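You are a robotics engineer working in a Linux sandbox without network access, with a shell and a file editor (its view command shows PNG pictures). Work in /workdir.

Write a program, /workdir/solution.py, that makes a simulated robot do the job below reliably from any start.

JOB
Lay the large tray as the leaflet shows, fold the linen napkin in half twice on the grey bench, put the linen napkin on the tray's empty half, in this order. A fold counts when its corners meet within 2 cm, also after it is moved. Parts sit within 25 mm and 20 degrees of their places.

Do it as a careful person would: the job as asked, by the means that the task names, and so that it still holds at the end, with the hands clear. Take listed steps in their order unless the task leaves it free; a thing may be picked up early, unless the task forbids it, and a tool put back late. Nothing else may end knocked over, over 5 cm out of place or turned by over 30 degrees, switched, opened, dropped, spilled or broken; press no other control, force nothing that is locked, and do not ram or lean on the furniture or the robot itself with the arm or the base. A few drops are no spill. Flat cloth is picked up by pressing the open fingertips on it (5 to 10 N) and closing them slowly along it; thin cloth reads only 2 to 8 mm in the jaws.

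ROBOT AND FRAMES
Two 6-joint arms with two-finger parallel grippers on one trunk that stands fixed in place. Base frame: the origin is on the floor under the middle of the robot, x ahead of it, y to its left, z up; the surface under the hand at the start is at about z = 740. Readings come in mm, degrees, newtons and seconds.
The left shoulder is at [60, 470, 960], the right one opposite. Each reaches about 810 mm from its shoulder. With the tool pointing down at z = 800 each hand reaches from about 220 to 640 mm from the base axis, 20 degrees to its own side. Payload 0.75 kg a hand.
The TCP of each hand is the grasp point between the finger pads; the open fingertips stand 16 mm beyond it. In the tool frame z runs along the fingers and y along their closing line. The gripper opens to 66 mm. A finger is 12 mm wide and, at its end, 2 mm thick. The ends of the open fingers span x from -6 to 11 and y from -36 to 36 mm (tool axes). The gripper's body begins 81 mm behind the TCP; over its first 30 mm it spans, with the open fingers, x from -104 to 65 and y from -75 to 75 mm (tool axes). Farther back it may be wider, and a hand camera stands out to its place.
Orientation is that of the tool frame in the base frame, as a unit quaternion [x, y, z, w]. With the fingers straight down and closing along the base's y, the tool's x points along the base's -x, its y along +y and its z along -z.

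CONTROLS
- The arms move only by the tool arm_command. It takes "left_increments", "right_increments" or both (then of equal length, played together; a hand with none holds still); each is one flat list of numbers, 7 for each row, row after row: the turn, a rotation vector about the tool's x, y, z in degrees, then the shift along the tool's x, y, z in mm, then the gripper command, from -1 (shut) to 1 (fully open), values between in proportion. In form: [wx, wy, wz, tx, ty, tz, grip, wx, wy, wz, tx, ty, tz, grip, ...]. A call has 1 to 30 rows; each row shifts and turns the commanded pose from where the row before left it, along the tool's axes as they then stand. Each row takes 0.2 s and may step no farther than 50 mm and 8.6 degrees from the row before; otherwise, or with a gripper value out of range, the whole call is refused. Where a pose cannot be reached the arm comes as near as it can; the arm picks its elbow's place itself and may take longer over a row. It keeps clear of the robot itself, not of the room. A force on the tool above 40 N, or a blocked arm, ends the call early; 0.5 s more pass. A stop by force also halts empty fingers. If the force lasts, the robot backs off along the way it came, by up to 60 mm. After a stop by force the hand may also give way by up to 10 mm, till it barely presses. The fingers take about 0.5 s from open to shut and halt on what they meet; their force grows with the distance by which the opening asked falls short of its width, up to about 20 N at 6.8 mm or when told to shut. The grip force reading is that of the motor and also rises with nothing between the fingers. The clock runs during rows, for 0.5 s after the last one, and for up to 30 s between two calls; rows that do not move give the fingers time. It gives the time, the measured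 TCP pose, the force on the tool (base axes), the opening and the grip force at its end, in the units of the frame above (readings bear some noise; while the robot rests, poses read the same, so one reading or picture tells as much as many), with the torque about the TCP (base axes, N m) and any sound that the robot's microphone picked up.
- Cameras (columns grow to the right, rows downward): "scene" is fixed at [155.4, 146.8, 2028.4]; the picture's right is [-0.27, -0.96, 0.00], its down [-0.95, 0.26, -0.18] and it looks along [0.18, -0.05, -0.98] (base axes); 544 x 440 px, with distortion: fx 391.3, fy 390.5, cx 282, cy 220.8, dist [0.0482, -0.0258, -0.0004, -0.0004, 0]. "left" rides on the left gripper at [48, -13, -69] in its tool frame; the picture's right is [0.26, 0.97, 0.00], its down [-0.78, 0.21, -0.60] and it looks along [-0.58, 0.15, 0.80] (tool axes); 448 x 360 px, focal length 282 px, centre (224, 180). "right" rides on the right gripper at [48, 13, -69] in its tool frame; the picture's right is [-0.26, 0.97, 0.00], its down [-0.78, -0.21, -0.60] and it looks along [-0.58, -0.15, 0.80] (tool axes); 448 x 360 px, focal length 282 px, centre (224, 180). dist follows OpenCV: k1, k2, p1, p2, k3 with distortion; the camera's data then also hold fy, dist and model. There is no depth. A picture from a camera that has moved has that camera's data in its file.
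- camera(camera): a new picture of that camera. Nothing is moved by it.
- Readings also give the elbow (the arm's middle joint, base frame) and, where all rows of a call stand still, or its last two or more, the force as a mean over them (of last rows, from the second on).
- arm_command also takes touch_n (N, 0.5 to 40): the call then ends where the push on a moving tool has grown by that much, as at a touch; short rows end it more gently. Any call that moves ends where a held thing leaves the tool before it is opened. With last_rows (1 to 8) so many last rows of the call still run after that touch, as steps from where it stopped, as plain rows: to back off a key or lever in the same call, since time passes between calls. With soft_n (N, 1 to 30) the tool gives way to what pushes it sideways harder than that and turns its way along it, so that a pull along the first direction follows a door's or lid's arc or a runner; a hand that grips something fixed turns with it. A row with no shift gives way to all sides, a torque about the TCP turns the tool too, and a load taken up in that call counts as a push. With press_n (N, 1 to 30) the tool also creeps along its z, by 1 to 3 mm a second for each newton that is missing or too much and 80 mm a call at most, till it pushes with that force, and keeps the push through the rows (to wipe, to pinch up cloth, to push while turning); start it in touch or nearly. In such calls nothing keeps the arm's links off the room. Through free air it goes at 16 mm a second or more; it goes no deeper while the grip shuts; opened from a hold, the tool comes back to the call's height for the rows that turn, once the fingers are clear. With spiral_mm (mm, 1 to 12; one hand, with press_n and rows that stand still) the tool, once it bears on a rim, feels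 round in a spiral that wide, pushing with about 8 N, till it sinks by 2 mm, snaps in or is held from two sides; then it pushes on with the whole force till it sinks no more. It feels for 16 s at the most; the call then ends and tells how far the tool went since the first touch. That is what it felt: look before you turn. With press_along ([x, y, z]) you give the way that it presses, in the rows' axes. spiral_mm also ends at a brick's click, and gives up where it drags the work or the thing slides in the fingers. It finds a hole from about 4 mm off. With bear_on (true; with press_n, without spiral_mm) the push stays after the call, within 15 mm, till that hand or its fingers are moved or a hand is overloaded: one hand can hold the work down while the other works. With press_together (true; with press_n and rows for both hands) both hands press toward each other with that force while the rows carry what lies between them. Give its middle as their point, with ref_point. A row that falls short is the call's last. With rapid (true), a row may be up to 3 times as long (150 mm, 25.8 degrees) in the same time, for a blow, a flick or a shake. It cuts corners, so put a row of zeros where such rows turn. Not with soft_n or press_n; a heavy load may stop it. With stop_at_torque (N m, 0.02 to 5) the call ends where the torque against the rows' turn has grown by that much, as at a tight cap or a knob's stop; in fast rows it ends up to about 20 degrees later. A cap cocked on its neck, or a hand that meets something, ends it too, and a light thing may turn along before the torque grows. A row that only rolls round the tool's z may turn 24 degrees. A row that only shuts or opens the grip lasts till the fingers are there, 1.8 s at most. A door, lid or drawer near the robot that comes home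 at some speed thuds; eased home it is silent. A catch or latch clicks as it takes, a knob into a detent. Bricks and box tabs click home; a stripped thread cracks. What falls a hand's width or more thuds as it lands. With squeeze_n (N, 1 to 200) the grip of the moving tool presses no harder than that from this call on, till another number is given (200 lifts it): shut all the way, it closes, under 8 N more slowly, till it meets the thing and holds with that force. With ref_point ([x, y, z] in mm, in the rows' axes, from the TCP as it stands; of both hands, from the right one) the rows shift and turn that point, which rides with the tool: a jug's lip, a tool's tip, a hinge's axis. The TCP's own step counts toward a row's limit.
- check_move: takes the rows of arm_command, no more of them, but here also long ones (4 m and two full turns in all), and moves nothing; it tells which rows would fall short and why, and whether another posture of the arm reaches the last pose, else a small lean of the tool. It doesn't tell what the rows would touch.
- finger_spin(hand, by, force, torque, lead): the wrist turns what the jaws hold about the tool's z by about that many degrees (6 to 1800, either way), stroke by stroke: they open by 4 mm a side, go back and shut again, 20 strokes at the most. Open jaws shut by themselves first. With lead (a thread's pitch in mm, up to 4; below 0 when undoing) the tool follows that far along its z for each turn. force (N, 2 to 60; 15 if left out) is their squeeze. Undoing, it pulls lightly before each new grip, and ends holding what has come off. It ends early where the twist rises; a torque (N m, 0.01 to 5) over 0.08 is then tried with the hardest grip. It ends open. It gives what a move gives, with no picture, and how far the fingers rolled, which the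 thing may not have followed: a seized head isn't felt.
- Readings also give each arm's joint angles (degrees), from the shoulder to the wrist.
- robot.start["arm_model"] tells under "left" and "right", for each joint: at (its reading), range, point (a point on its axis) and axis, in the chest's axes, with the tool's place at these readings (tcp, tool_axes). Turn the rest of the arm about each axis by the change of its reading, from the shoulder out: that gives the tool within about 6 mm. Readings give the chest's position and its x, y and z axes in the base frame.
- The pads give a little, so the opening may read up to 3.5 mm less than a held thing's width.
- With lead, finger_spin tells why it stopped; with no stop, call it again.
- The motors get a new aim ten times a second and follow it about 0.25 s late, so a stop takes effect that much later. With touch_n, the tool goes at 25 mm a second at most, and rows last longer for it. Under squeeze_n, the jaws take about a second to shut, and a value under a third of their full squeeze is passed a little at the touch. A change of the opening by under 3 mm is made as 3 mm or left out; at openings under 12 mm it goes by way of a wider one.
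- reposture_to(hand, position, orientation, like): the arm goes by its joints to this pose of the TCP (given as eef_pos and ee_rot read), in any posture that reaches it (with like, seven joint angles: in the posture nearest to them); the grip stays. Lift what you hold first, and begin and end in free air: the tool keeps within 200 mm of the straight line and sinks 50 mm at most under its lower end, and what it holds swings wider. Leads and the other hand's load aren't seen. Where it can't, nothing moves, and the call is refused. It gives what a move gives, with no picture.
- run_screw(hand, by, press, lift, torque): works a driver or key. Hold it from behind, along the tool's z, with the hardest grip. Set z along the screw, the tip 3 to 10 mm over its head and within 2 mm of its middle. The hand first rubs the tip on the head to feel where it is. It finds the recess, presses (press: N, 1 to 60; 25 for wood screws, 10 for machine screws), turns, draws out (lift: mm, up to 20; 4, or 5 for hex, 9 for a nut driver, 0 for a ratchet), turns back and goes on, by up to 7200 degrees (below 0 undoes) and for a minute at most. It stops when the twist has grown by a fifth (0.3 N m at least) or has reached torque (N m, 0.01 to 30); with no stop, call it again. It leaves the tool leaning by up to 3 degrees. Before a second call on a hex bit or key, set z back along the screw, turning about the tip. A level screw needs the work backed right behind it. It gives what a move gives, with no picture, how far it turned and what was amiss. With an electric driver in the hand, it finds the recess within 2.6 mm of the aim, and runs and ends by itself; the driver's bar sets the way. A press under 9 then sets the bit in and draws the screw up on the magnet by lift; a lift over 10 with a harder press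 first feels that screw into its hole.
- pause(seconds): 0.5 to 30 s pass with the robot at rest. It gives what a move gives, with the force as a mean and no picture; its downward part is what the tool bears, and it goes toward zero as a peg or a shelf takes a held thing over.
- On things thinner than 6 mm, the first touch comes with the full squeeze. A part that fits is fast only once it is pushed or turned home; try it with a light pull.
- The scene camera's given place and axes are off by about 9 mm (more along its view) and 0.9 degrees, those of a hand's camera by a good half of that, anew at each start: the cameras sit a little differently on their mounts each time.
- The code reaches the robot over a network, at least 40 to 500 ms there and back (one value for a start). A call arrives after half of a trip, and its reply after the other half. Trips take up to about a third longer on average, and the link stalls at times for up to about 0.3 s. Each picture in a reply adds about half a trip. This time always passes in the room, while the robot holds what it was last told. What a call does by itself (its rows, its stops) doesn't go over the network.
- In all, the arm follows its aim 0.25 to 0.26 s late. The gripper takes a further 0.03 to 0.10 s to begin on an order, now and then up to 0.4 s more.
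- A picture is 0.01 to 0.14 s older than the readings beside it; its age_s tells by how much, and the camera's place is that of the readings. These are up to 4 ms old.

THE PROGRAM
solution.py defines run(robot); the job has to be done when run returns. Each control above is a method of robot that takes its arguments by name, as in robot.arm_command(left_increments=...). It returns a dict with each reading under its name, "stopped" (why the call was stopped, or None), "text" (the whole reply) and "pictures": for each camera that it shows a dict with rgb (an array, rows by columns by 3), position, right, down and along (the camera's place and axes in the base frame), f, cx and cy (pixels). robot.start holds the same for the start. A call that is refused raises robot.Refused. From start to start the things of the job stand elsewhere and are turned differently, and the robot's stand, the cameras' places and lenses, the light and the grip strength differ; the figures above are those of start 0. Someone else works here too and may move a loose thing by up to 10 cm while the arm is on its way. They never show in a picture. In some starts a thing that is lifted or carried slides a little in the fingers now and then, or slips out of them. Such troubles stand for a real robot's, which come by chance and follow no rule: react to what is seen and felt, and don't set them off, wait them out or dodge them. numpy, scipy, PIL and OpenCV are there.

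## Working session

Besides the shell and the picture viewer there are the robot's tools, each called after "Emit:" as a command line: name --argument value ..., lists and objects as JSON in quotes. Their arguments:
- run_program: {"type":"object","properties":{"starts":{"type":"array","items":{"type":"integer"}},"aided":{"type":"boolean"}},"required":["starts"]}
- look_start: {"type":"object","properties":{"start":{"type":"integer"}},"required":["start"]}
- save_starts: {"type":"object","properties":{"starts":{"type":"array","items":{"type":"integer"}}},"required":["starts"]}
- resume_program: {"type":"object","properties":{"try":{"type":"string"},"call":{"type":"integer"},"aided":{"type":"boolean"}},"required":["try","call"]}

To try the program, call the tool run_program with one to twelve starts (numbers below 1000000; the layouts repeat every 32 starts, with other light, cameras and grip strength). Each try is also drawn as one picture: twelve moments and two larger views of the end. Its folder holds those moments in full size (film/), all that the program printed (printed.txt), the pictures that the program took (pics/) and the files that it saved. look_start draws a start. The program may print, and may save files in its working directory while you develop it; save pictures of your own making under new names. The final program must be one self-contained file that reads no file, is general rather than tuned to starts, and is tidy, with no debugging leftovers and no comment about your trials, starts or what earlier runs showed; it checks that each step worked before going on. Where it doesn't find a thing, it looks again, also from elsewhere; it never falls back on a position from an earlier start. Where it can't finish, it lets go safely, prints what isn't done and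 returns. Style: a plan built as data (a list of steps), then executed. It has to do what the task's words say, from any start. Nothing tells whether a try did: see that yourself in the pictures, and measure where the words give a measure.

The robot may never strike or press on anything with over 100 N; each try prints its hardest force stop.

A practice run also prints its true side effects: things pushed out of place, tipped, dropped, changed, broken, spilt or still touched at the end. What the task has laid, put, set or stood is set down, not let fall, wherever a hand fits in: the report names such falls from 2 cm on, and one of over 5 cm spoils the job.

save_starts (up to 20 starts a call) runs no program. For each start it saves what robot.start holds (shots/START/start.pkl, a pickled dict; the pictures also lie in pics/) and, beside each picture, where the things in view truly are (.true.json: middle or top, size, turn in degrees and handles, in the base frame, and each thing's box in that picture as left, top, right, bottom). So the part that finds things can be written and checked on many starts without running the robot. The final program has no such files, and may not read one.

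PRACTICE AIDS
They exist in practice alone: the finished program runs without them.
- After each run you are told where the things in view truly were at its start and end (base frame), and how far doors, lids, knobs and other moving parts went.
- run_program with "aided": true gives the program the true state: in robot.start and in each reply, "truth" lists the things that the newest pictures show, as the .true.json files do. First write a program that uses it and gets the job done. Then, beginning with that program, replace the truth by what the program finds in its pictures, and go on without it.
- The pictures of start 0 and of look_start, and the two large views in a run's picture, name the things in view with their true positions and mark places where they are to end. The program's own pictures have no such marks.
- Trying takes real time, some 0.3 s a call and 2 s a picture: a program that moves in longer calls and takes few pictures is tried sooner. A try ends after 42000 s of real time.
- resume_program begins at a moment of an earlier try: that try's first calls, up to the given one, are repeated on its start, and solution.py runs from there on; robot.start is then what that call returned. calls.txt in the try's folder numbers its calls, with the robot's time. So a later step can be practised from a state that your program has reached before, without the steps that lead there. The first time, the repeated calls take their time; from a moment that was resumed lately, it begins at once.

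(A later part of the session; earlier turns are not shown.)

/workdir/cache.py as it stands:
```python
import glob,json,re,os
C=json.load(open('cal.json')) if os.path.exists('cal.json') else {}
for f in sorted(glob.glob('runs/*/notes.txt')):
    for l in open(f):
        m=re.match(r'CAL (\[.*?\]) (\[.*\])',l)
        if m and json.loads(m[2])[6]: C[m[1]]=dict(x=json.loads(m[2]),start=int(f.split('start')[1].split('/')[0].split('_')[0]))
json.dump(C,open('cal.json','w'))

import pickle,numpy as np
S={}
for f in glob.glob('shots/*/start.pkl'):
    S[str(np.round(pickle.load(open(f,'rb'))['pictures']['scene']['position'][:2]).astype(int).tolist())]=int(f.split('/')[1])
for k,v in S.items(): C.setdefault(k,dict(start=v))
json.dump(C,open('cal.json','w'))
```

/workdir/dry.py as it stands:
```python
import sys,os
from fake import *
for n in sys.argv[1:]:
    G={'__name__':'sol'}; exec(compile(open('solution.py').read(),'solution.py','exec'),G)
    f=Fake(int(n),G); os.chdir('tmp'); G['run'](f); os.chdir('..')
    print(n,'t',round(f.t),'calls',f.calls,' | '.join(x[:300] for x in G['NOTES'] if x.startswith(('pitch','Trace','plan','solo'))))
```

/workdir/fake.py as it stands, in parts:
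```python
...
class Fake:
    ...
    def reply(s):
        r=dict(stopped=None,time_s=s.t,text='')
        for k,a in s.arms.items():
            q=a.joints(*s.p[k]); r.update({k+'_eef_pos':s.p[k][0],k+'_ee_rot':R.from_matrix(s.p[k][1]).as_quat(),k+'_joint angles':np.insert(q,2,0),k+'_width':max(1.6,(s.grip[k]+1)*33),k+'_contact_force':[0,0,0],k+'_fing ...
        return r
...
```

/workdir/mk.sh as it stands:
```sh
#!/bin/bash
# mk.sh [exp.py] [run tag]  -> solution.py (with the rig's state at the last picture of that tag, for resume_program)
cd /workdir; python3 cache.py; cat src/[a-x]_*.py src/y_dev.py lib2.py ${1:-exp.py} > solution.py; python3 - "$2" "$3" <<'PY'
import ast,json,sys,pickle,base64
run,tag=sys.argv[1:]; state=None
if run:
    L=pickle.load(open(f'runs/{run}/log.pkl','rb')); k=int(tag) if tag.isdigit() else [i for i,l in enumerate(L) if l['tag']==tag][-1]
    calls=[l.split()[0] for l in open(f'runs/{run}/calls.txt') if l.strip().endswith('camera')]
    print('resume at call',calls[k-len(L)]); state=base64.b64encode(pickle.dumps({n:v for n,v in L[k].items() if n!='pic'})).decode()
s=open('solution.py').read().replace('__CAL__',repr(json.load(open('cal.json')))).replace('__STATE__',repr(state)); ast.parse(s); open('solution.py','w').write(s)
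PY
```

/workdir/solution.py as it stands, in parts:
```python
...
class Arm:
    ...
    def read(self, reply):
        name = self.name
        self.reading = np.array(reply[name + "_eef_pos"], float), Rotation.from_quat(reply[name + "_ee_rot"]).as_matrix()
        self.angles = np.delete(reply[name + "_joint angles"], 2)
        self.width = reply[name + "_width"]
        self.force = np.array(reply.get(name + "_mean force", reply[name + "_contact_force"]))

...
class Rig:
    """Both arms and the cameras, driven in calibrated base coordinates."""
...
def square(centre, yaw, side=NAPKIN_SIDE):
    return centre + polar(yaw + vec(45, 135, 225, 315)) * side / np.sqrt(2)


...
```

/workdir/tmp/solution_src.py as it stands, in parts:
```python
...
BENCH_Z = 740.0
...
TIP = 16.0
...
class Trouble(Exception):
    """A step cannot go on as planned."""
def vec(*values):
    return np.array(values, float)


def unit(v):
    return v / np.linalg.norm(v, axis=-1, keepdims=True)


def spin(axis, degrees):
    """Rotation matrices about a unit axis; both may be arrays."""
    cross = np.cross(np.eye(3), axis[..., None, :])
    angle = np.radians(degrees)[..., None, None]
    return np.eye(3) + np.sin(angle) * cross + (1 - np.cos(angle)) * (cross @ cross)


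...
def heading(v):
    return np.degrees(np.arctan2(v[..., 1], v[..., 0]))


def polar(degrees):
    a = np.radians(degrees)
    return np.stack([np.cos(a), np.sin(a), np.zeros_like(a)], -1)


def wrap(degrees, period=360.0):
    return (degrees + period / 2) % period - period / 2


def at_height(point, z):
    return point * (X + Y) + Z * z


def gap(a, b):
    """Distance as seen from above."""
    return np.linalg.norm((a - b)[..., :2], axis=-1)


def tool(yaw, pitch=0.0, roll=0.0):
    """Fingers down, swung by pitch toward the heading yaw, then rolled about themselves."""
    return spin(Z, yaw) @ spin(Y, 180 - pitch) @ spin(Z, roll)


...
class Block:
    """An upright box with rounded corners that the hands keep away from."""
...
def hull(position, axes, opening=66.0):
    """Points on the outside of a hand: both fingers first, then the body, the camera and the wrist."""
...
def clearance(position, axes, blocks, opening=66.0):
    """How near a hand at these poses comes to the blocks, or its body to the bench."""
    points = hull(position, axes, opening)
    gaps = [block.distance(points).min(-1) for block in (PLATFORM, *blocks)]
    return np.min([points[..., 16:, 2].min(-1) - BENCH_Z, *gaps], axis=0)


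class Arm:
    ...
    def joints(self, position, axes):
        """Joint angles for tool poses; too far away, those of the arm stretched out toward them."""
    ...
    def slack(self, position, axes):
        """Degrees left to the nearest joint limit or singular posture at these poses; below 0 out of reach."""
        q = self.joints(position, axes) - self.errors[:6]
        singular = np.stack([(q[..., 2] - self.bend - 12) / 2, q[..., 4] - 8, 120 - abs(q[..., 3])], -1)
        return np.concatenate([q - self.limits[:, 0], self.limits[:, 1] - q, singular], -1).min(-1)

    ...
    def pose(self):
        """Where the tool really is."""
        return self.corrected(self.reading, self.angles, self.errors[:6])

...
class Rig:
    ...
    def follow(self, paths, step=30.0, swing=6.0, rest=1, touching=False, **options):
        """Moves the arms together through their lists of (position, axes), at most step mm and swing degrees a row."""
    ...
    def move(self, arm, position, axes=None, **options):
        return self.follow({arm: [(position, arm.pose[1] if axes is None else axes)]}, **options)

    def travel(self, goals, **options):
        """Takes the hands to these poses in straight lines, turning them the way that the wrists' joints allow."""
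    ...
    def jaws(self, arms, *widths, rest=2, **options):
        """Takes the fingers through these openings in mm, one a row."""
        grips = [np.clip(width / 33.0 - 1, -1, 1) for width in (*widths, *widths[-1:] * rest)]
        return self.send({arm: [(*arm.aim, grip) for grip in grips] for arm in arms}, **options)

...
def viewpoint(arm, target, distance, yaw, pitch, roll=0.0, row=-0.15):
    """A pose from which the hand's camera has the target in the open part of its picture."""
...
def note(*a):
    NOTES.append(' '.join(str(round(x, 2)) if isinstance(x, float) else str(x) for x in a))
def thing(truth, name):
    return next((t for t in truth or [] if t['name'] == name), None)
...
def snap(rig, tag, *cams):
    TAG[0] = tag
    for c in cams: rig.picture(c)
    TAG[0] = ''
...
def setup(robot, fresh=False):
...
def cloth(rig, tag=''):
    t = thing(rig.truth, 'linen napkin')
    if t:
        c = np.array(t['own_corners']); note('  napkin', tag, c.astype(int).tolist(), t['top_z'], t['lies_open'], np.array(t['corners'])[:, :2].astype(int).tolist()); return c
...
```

View /workdir/start0/pics/000_scene.png

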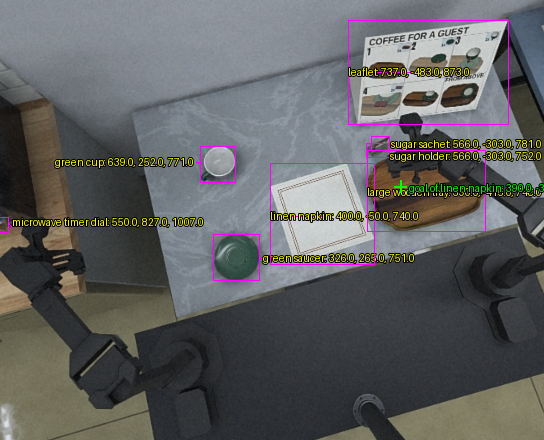

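View /workdir/tmp/a.png

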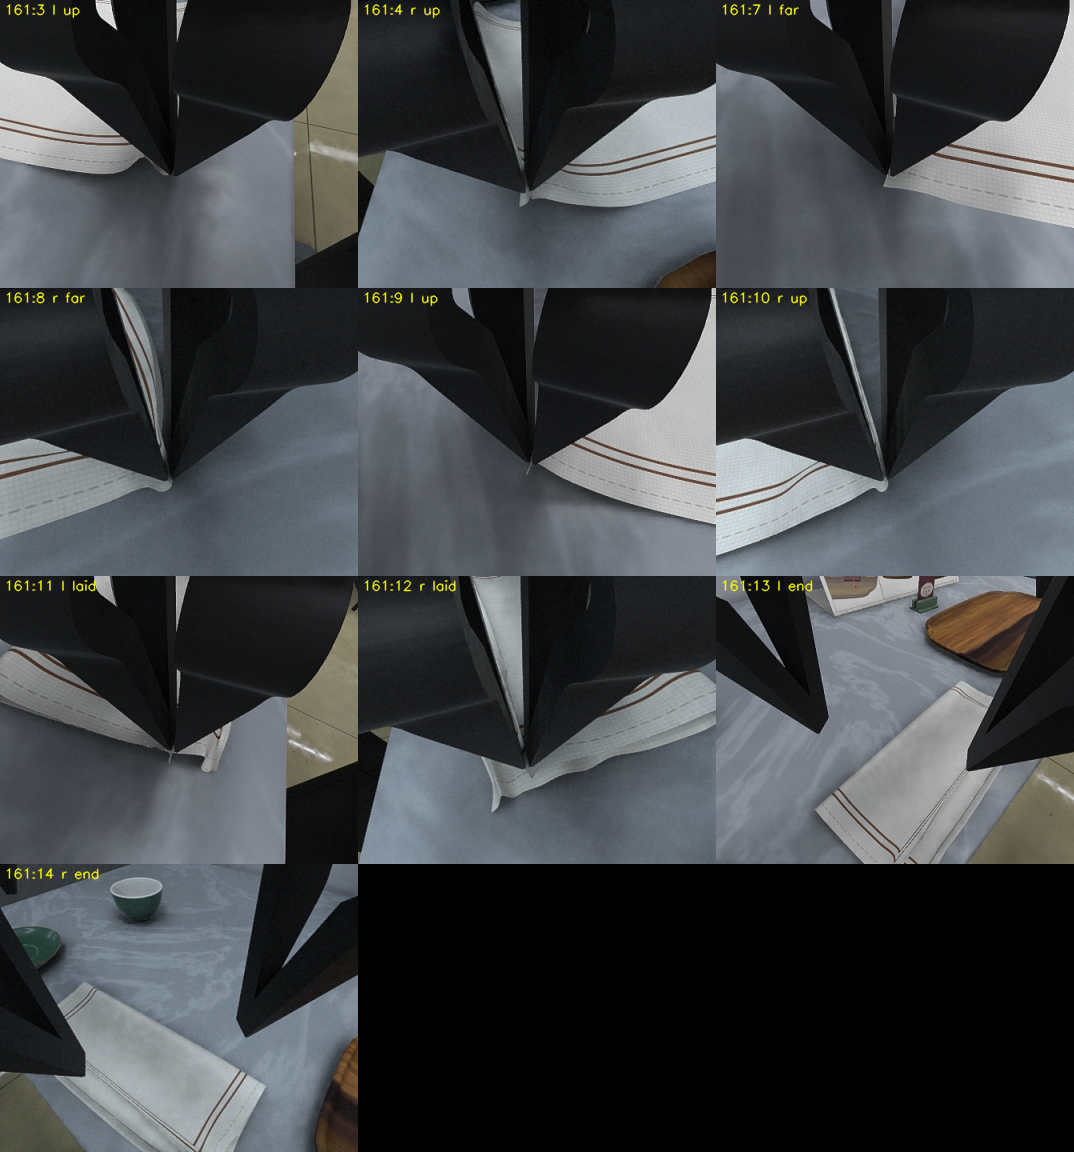

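```bash
cd /workdir && cp exp.py exp23.py && cp src/d_cloth.py tmp/d_cloth_old.py && cp lib2.py lib2_old.py && cat > src/d_cloth.py <<'EOF'


PRESS_FLEX = 1.7
ENOUGH = 9.0


def tip_pose(point, axes):
    """The tool pose that puts the fingertips' lowest corners on cloth lying at the point."""
    corner = np.clip(axes[..., 2, :1] * -60, -6, 6)
    return point - axes[..., 0] * corner - axes[..., 2] * (TIP + 1.5), axes


def tip_of(pose):
    """The point on the bench under the fingertips' lowest corners."""
    return at_height(pose[0] - tip_pose(np.zeros(3), pose[1])[0], BENCH_Z)


def ease(arm, position, axes, blocks, opening=66.0):
    """How comfortably a pose is reached, in degrees of slack or thirds of millimetres of spare room."""
    return np.minimum(arm.slack(position, axes), (clearance(position, axes, blocks, opening) - 8) / 3 + 4)


def apart(first, second, opening=66.0):
    """The room between two hands, for each pair of their candidate poses along the last axis."""
    ways = polar(np.arange(0, 360, 15.0)).T
    reach, begin = (hull(*first, opening) @ ways).max(-2), (hull(*second, opening) @ ways).min(-2)
    return (begin[..., None, :, :] - reach[..., None, :]).max(-1)


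def best_pair(rig, poses, costs, blocks, opening):
    """Of each hand's candidate paths (time, candidate), the two that go best together, and their ease."""
    eases = []
    for arm in rig.arms:
        smooth = np.abs(np.diff(arm.joints(*poses[arm]), axis=0)).max((0, 2)) < 90
        eases.append(np.where(smooth, ease(arm, *poses[arm], blocks, opening).min(0), -99))
    room = apart(poses[rig.left], poses[rig.right], opening).min(0)
    worst = np.minimum(np.minimum(eases[0][:, None], eases[1]), (room - 10) / 2 + 4)
    score = np.minimum(worst, ENOUGH) - costs[rig.left][:, None] - costs[rig.right]
    best = np.unravel_index(score.argmax(), score.shape)
    return dict(zip(rig.arms, best)), worst[best]


def leaning(direction, degrees):
    """The turn that moves a hand's body toward the direction."""
    return spin(np.cross(Z, direction), degrees)


def lower(rig, poses, depth):
    for height, step in ((35, 20), (12, 8), (4, 5), (-depth, 5)):
        rig.follow({arm: [(p + Z * height, axes)] for arm, (p, axes) in poses.items()}, step=step, touching=height < 0)


def pinch(rig, poses, opening, force=9.0):
    """Presses the open fingertips on the cloth and closes them slowly along it."""
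    poses = {arm: (p, leaning(polar(heading(p - arm.shoulder)), PRESS_FLEX) @ axes) for arm, (p, axes) in poses.items()}
    for arm in poses:
        arm.grip = opening / 33 - 1
    lower(rig, poses, 3)
    down = unit(np.mean([-axes[2] for _, axes in poses.values()], axis=0))
    rig.jaws(poses, *[opening] * 4, *np.arange(opening - 4, 12, -4), 0, press_n=force, press_along=down.tolist())
    return [arm for arm in poses if arm.width > 0.7]


def plan_slide(rig, centre, spots, end, rotation, blocks):
    """Paths for two fingertips that press on flat cloth at their spots, turn it and bring its middle to the end."""
    t = np.linspace(0, 1, 7)[:, None]
    yaws, tilts = (v.ravel() for v in np.meshgrid(np.arange(0, 360, 20.0), vec(0, 10, 20, 30, 40)))
    poses, costs = {}, {}
    for arm, spot in spots.items():
        points = (centre + (end - centre) * t + spin(Z, rotation * t[:, 0]) @ (spot - centre))[:, None]
        poses[arm] = tip_pose(points, leaning(polar(heading(arm.shoulder - points)), tilts) @ tool(yaws + rotation * t))
        costs[arm] = tilts / 30 + np.abs(arm.joints(*poses[arm])[0, :, 5] - arm.angles[5]) / 200
    best, worst = best_pair(rig, poses, costs, blocks, 0)
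    return {arm: list(zip(*(v[:, best[arm]] for v in poses[arm]))) for arm in spots}, worst


def slide(rig, paths, depth):
    for arm in paths:
        arm.grip = -1.0
    rig.travel({arm: (path[0][0] + Z * 70, path[0][1]) for arm, path in paths.items()})
    for height, step in ((12, 20), (-depth, 5)):
        rig.follow({arm: [(path[0][0] + Z * height, path[0][1])] for arm, path in paths.items()}, step=step, touching=height < 0)
    note("down", [(tip_of(arm.pose) - tip_of(path[0]), arm.force) for arm, path in paths.items()], rig.reply["stopped"])
    rig.follow({arm: [(p - Z * depth, r) for p, r in path] for arm, path in paths.items()}, step=12, touching=True)
    note("slid", [(tip_of(arm.pose) - tip_of(path[-1]), arm.force) for arm, path in paths.items()], rig.reply["stopped"])
    rig.follow({arm: [(arm.pose[0] + Z * 70, arm.pose[1])] for arm in paths}, step=15)
EOF
cat > lib2.py <<'EOF'
A = np.array
def outline(rig): return np.array(thing(rig.truth, 'linen napkin')['corners'])
def view(rig, tag, c):
    rig.left.grip = rig.right.grip = 1
    rig.travel({a: viewpoint(a, at_height(c, 740) + Y * a.side * 30, 280, heading(c - a.shoulder), 5) for a in rig.arms}, rest=2); snap(rig, tag, 'left', 'right')
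    return cloth(rig, tag)
def spread(c): return round(np.linalg.norm(c[:, None] - c, axis=2).max())
def scene_blocks(rig):
    snap(rig, 'start', 'scene'); T = rig.truth
    tray = A(thing(T, 'large wooden tray')['centre']); front = tray[0] - 190
    return tray, front, [Block(tray, 0, (266, 381), 756, 70), Block(A(thing(T, 'green saucer')['centre']), 0, (153, 153), 761, 76), Block(A(thing(T, 'green cup')['centre']), 0, (110, 110), 803, 55)]
def I(v): return np.round(v).astype(int)
EOF
cat > exp.py <<'EOF'
ARC = np.array([(0, 0, 0), (.04, 25, 0), (.3, 70, .2), (.5, 95, .4), (.7, 70, .7), (.9, 28, 1), (1, 0, 1)])
def flip(rig, tag, corners, targets, blocks, s, bias, inset, high, measure):
    d = unit(sum(targets.values()) - sum(corners.values())); w = s + 8
    side = {a: np.cross(d, Z) * a.side for a in rig.arms}
    pitches, leans = (v.ravel() for v in np.meshgrid(np.arange(6., 43, 4), vec(-10, -15, -20, -25)))
    def axes(a, pitch, lean): return leaning(d, lean) @ tool(heading(-side[a]), pitch)
    grip = {a: corners[a] + d * (s - w / 2) - side[a] * inset for a in rig.arms}
    last = {a: targets[a] - d * (w / 2 - 8) - side[a] * inset + Z * high for a in rig.arms}
    poses = {a: tip_pose(A([grip[a], last[a]])[:, None], axes(a, pitches, leans * A([[0], [1]]))) for a in rig.arms}
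    best, worst = best_pair(rig, poses, {a: np.abs(pitches - 16) / 30 + np.abs(leans + 18) / 20 for a in rig.arms}, blocks, w)
    P, L = ({a: v[best[a]] for a in rig.arms} for v in (pitches, leans)); note('plan', tag, list(P.values()), list(L.values()), worst)
    if worst < 2: raise Trouble('reach')
    for a in rig.arms: a.grip = w / 33 - 1
    rig.travel({a: tip_pose(grip[a] + Z * 70, axes(a, P[a], 0)) for a in rig.arms})
    held = pinch(rig, {a: tip_pose(grip[a], axes(a, P[a], -bias)) for a in rig.arms}, w); snap(rig, tag + 'shut', 'left', 'right')
    note('REL', tag, 'held', [a.width for a in rig.arms], [I(tip_of(a.pose) - grip[a])[:2] for a in rig.arms], rig.reply['stopped'])
    for a in rig.arms:
        if a in held: continue
        rig.jaws([a], 20); rig.move(a, *tip_pose(grip[a] + Z * 50, axes(a, P[a], 0)), step=12); snap(rig, tag + 'miss', a.name); cs, _ = measure(cloth(rig))
        note('REL moved', I(cs[a] - corners[a]))
        grip[a] = cs[a] + d * (s - w / 2) - side[a] * inset
        held += pinch(rig, {a: tip_pose(grip[a], axes(a, P[a], -bias - 1))}, w); snap(rig, tag + 'shut', a.name); note('REL again', a.width)
    if len(held) < 2: raise Trouble('missed twice')
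    tips = {a: tip_of(a.pose) for a in rig.arms}
    def go(keys, **o): rig.follow({a: [tip_pose(f(a), axes(a, P[a], L[a] * l)) for f, l in keys] for a in rig.arms}, **o)
    go([(lambda a: tips[a] + Z * 25 + d * 10 + side[a] * 2, 0)], step=10); snap(rig, tag + 'up', 'left', 'right'); cs, ts = measure(cloth(rig))
    loc = lambda a, r: I([r @ d, r @ side[a]])
    note('REL up', [a.width for a in rig.arms], 'corner-tip', *[loc(a, cs[a] - tip_of(a.pose)) for a in rig.arms], 'target-tip', *[loc(a, ts[a] - tips[a]) for a in rig.arms])
    end = {a: ts[a] - d * (s - 4) - side[a] * ((corners[a] - tips[a]) @ side[a]) for a in rig.arms}
    across = gap(*tips.values()) + 2 - gap(*end.values()); end = {a: end[a] + side[a] * across / 2 for a in rig.arms}; note('REL across', across)
    at = lambda t, z: lambda a: tips[a] + (end[a] - tips[a]) * t + Z * z + side[a] * 2 * (1 - t)
    go([(at(.3, 70), .2), (at(.5, 95), .4), (at(.7, 70), .7), (at(.9, 28), 1), (at(1, high + 2), 1)], step=16); snap(rig, tag + 'laid', 'left', 'right'); c1, t1 = measure(cloth(rig))
    rig.jaws(rig.arms, 14); go([(lambda a: end[a] + d * (s + 4) + Z * high, 1), (lambda a: end[a] + d * (s + 4) + Z * 80, 1)], step=10)
    c = view(rig, tag + 'end', sum(end.values()) / 2 - d * 50); c2, t2 = measure(c)
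    note('RESULT', tag, 'top-end', *[loc(a, c2[a] - end[a]) for a in rig.arms], 'under moved', *[loc(a, t1[a] - ts[a]) for a in rig.arms], *[loc(a, t2[a] - ts[a]) for a in rig.arms], 'mismatch', *[loc(a, c2[a] - t2[a]) for a in rig.arms], thing(rig.truth, 'linen napkin')['lies_open'])
    return c
@dev
def run(robot):
    rig = setup(robot); n = rig.start_no; l, r = rig.arms
    v = [0, 1, 32, 33, 64, 65, 96, 97, 128, 129, 161, 193].index(n)
    s, bias, high = [30, 38][(v // 2) % 2], [1.5, 3][(v + v // 4) % 2], [4, 7, 5.5][v // 4]; su, sv, depth = [(110, 45, 5), (110, 45, 8), (90, 15, 5)][v % 3]
    note('variant', s, bias, high, su, sv, depth)
    rig.travel({a: (vec(400, a.side * 250, 960), tool(-a.side * 60)) for a in rig.arms})
    tray, front, blocks = scene_blocks(rig); c = at_height(cloth(rig), 740)
    goal = vec(395, -30, 740); centre = c.mean(0); d = unit(c[0] + c[1] - c[2] - c[3]); rot = wrap(180 - heading(d))
    if gap(goal, centre) > 25 or abs(rot) > 6:
        lead = d * 70 * np.sign((goal - centre) @ d)
        paths, worst = plan_slide(rig, centre, {a: centre + lead + np.cross(d, Z) * a.side * 105 for a in rig.arms}, goal, rot, blocks); note('plan slide', worst)
        slide(rig, paths, depth); c = at_height(view(rig, 'slid', goal), 740); note('REL slid', I(c.mean(0) - goal), I(gap(c, np.roll(c, 1, 0))))
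    flat = lambda c: at_height(c, 740)
    m1 = lambda c: ({l: flat(c[3]), r: flat(c[2])}, {l: flat(c[0]), r: flat(c[1])})
    c = flat(flip(rig, 'f1', *m1(c), blocks, s, bias, 10, high, m1))
    # turn counter-clockwise: the right end goes far
    left_end, right_end = (c[0] + c[3]) / 2, (c[1] + c[2]) / 2; u = unit(left_end - right_end); far = np.cross(u, Z); centre = (left_end + right_end) / 2 + far * 68
    if __name__ == 'sol': u, far, centre = Y, X, vec(345, -30, 740)
    goal = vec(392, -30, 740); rot = wrap(180 - heading(u))
    paths, worst = plan_slide(rig, centre, {a: centre + (u * su - far * sv) * a.side for a in rig.arms}, goal, rot, blocks); note('plan turn', worst)
    if worst < 1: raise Trouble('turn')
    slide(rig, paths, depth); c = flat(view(rig, 'turned', goal)); o = flat(outline(rig))
    def m2(c):
        c = flat(c); near, farc = (c[0] + c[3]) / 2, (c[1] + c[2]) / 2
        return {r: farc, l: farc + across}, {r: near, l: near + across}
    u = unit(c[0] + c[3] - c[1] - c[2]); across = np.cross(u, Z); width = np.sort((o - c.mean(0)) @ across)[2:].mean(); across = across * width
    note('RESULT turned', I(c.mean(0) + across / 2 - goal)[:2], round(wrap(heading(u) - 180)), 'width', round(width), 'length', I(gap(c[0], c[1])), I(gap(c[3], c[2])), 'mismatch', I(c[3] - c[0])[:2], I(c[2] - c[1])[:2], thing(rig.truth, 'linen napkin')['lies_open'])
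    if __name__ == 'sol': across = Y * 136; c = A([(252, -98, 740), (532, -98, 740), (532, -98, 740), (252, -98, 740)], float)
    c = flip(rig, 'f2', *m2(c), blocks, s, bias, 14, high + 1.5, m2)
    note('RESULT spread', spread(c), I(c - c.mean(0))[:, :2].tolist())
EOF
./mk.sh && python3 dry.py 0 1 33 161 | cut -c1-900
```

```text
call 26 right slack -6.0 dq 12 [459.  29. 817.]
call 27 right slack -12.6 dq 0 [400.  66. 750.]
call 28 right slack -10.9 dq 2 [400.  74. 768.]
0 t 67 calls 29 plan f1 [np.float64(18.0), np.float64(10.0)] [np.float64(-20.0), np.float64(-10.0)] 8.94 | plan turn 2.45 | plan f2 [np.float64(38.0), np.float64(26.0)] [np.float64(-15.0), np.float64(-20.0)] 8.22
CRASH py", line 684, in run
    c = flat(flip(rig, 'f1', *m1(c), blocks, s, bias, 10, high, m1))
             ~~~~^^^^^^^^^^^^^^^^^^^^^^^^^^^^^^^^^^^^^^^^^^^^^^^^^^
  File "solution.py", line 644, in flip
    if worst < 2: raise Trouble('reach')
                  ^^^^^^^^^^^^^^^^^^^^^^
sol.Trouble: reach

1 t 17 calls 7 plan slide 9.62 | plan f1 [np.float64(22.0), np.float64(14.0)] [np.float64(-20.0), np.float64(-20.0)] -2.46 | Traceback (most recent call last):
  File "solution.py", line 594, in run
    try: main(robot)
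         ~~~~^^^^^^^
  File "solution.py", line 684, in run
    c = flat(flip(rig, 'f1', *m1(c), blocks, s, bias, 10, high, m1))
             ~~~~^^^^^^^^^^^^^^^^^^^^^^^^^^^^^^^^^^^^^^^^^^^^^^^^^^
  File "
CRASH py", line 684, in run
    c = flat(flip(rig, 'f1', *m1(c), blocks, s, bias, 10, high, m1))
             ~~~~^^^^^^^^^^^^^^^^^^^^^^^^^^^^^^^^^^^^^^^^^^^^^^^^^^
  File "solution.py", line 644, in flip
    if worst < 2: raise Trouble('reach')
                  ^^^^^^^^^^^^^^^^^^^^^^
sol.Trouble: reach

33 t 17 calls 7 plan slide 9.62 | plan f1 [np.float64(22.0), np.float64(14.0)] [np.float64(-20.0), np.float64(-20.0)] -2.46 | Traceback (most recent call last):
  File "solution.py", line 594, in run
    try: main(robot)
         ~~~~^^^^^^^
  File "solution.py", line 684, in run
    c = flat(flip(rig, 'f1', *m1(c), blocks, s, bias, 10, high, m1))
             ~~~~^^^^^^^^^^^^^^^^^^^^^^^^^^^^^^^^^^^^^^^^^^^^^^^^^^
  File "
CRASH py", line 684, in run
    c = flat(flip(rig, 'f1', *m1(c), blocks, s, bias, 10, high, m1))
             ~~~~^^^^^^^^^^^^^^^^^^^^^^^^^^^^^^^^^^^^^^^^^^^^^^^^^^
  File "solution.py", line 644, in flip
    if worst < 2: raise Trouble('reach')
                  ^^^^^^^^^^^^^^^^^^^^^^
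sol.Trouble: reach

161 t 15 calls 7 plan slide 9.62 | plan f1 [np.float64(22.0), np.float64(14.0)] [np.float64(-20.0), np.float64(-20.0)] -2.46 | Traceback (most recent call last):
  File "solution.py", line 594, in run
    try: main(robot)
         ~~~~^^^^^^^
  File "solution.py", line 684, in run
    c = flat(flip(rig, 'f1', *m1(c), blocks, s, bias, 10, high, m1))
             ~~~~^^^^^^^^^^^^^^^^^^^^^^^^^^^^^^^^^^^^^^^^^^^^^^^^^^
  File "
```

```bash
cd /workdir && cat >> lib2.py <<'EOF'
def pretend(rig, own, out=None):
    if __name__ == 'sol': t = thing(rig.truth, 'linen napkin'); t['own_corners'] = A(own, float).tolist(); t['corners'] = A(own if out is None else out, float).tolist()
EOF
python3 - <<'EOF'
s=open('exp.py').read()
s=s.replace("slide(rig, paths, depth); c = at_height(view(rig, 'slid', goal), 740)","slide(rig, paths, depth); pretend(rig, square(goal, 90)); c = at_height(view(rig, 'slid', goal), 740)")
s=s.replace("    if __name__ == 'sol': u, far, centre = Y, X, vec(345, -30, 740)\n","    if __name__ == 'sol': u, far, centre = Y, X, vec(345, -30, 740)\n")
s=s.replace("slide(rig, paths, depth); c = flat(view(rig, 'turned', goal))","slide(rig, paths, depth); q = square(goal, 90); q[:, 1] = goal[1] + vec(68, -68, -68, 68); pretend(rig, q[[1, 2, 2, 1]], q); c = flat(view(rig, 'turned', goal))")
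s=s.replace("    if __name__ == 'sol': across = Y * 136; c = A([(252, -98, 740), (532, -98, 740), (532, -98, 740), (252, -98, 740)], float)\n","")
open('exp.py','w').write(s)
EOF
./mk.sh && python3 dry.py 0 1 | cut -c1-700
cat > t9.py <<'EOF'
from fake import *
G={'__name__':'sol'}; exec(compile(open('solution.py').read(),'solution.py','exec'),G); globals().update({k:v for k,v in G.items() if k[0]!='_' and k not in('truth',)})
f=Fake(0,G); rig=Rig(f)
for su,sv in ((110,45),(110,20),(90,15),(120,0)):
  print(su,sv)
  for gx in (375,390,405):
    print(gx,[round(plan_slide(rig,vec(345,0,740),{a:vec(345,0,740)+(Y*su-X*sv)*a.side for a in rig.arms},vec(gx,gy,740),90,[])[1],1).item() for gy in (-120,-90,-60,-30,0,30)])
EOF
python3 t9.py
```

```text
0 t 66 calls 29 plan f1 [np.float64(18.0), np.float64(10.0)] [np.float64(-20.0), np.float64(-10.0)] 8.94 | plan turn 2.45 | plan f2 [np.float64(38.0), np.float64(26.0)] [np.float64(-15.0), np.float64(-20.0)] 8.22
1 t 78 calls 35 plan slide 9.62 | plan f1 [np.float64(6.0), np.float64(14.0)] [np.float64(-20.0), np.float64(-20.0)] 4.63 | plan turn 2.45 | plan f2 [np.float64(38.0), np.float64(26.0)] [np.float64(-15.0), np.float64(-20.0)] 8.48
110 45
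375 [-2.1, -2.4, -1.0, 0.2, 0.2, -3.4]
390 [-1.3, 0.6, 2.2, 2.1, -3.4, -3.4]
405 [-5.3, 3.0, 4.7, 2.3, -3.4, -6.1]
110 20
375 [1.2, 2.6, 2.5, 2.5, 2.5, -1.2]
390 [4.4, 5.9, 5.9, 6.5, 4.6, -5.7]
405 [6.2, 7.9, 9.1, 7.9, 0.6, -5.7]
90 15
375 [6.9, 6.9, 6.8, 6.5, 6.8, 5.2]
390 [7.2, 8.7, 10.1, 6.1, 7.6, 2.4]
405 [5.4, 10.3, 9.2, 9.7, 6.3, -2.7]
120 0
375 [0.8, 1.6, 1.6, 1.6, 1.6, 1.6]
390 [4.7, 5.7, 6.1, 6.1, 6.1, -1.6]
405 [7.9, 9.5, 8.3, 8.3, 3.8, -9.0]
```

```bash
cd /workdir && python3 - <<'EOF'
s=open('exp.py').read()
s=s.replace("[(110, 45, 5), (110, 45, 8), (90, 15, 5)]","[(100, 40, 5), (90, 15, 8), (90, 15, 5)]")
s=s.replace("goal = vec(395, -30, 740)","goal = vec(392, -38, 740)").replace("goal = vec(392, -30, 740)","goal = vec(398, -42, 740)")
open('exp.py','w').write(s)
EOF
./mk.sh && python3 dry.py 0 1 32 33 | cut -c1-700
```

```text
0 t 66 calls 29 plan f1 [np.float64(18.0), np.float64(10.0)] [np.float64(-20.0), np.float64(-10.0)] 8.94 | plan turn 5.56 | plan f2 [np.float64(42.0), np.float64(18.0)] [np.float64(-20.0), np.float64(-20.0)] 5.82
call 11 left slack -1.2 dq 0 [524.  86. 769.]
call 12 left slack -1.4 dq 1 [520.  89. 761.]
call 13 left slack -1.8 dq 0 [518.  90. 753.]
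1 t 82 calls 35 plan slide 9.62 | plan f1 [np.float64(6.0), np.float64(14.0)] [np.float64(-20.0), np.float64(-20.0)] 5.56 | plan turn 9.3 | plan f2 [np.float64(42.0), np.float64(18.0)] [np.float64(-15.0), np.float64(-20.0)] 6.07
32 t 70 calls 29 plan f1 [np.float64(14.0), np.float64(6.0)] [np.float64(-20.0), np.float64(-20.0)] 8.81 | plan turn 9.3 | plan f2 [np.float64(42.0), np.float64(18.0)] [np.float64(-15.0), np.float64(-20.0)] 6.66
33 t 78 calls 35 plan slide 9.62 | plan f1 [np.float64(6.0), np.float64(14.0)] [np.float64(-20.0), np.float64(-20.0)] 6.63 | plan turn 5.56 | plan f2 [np.float64(38.0), np.float64(22.0)] [np.float64(-20.0), np.float64(-20.0)] 6.32
```

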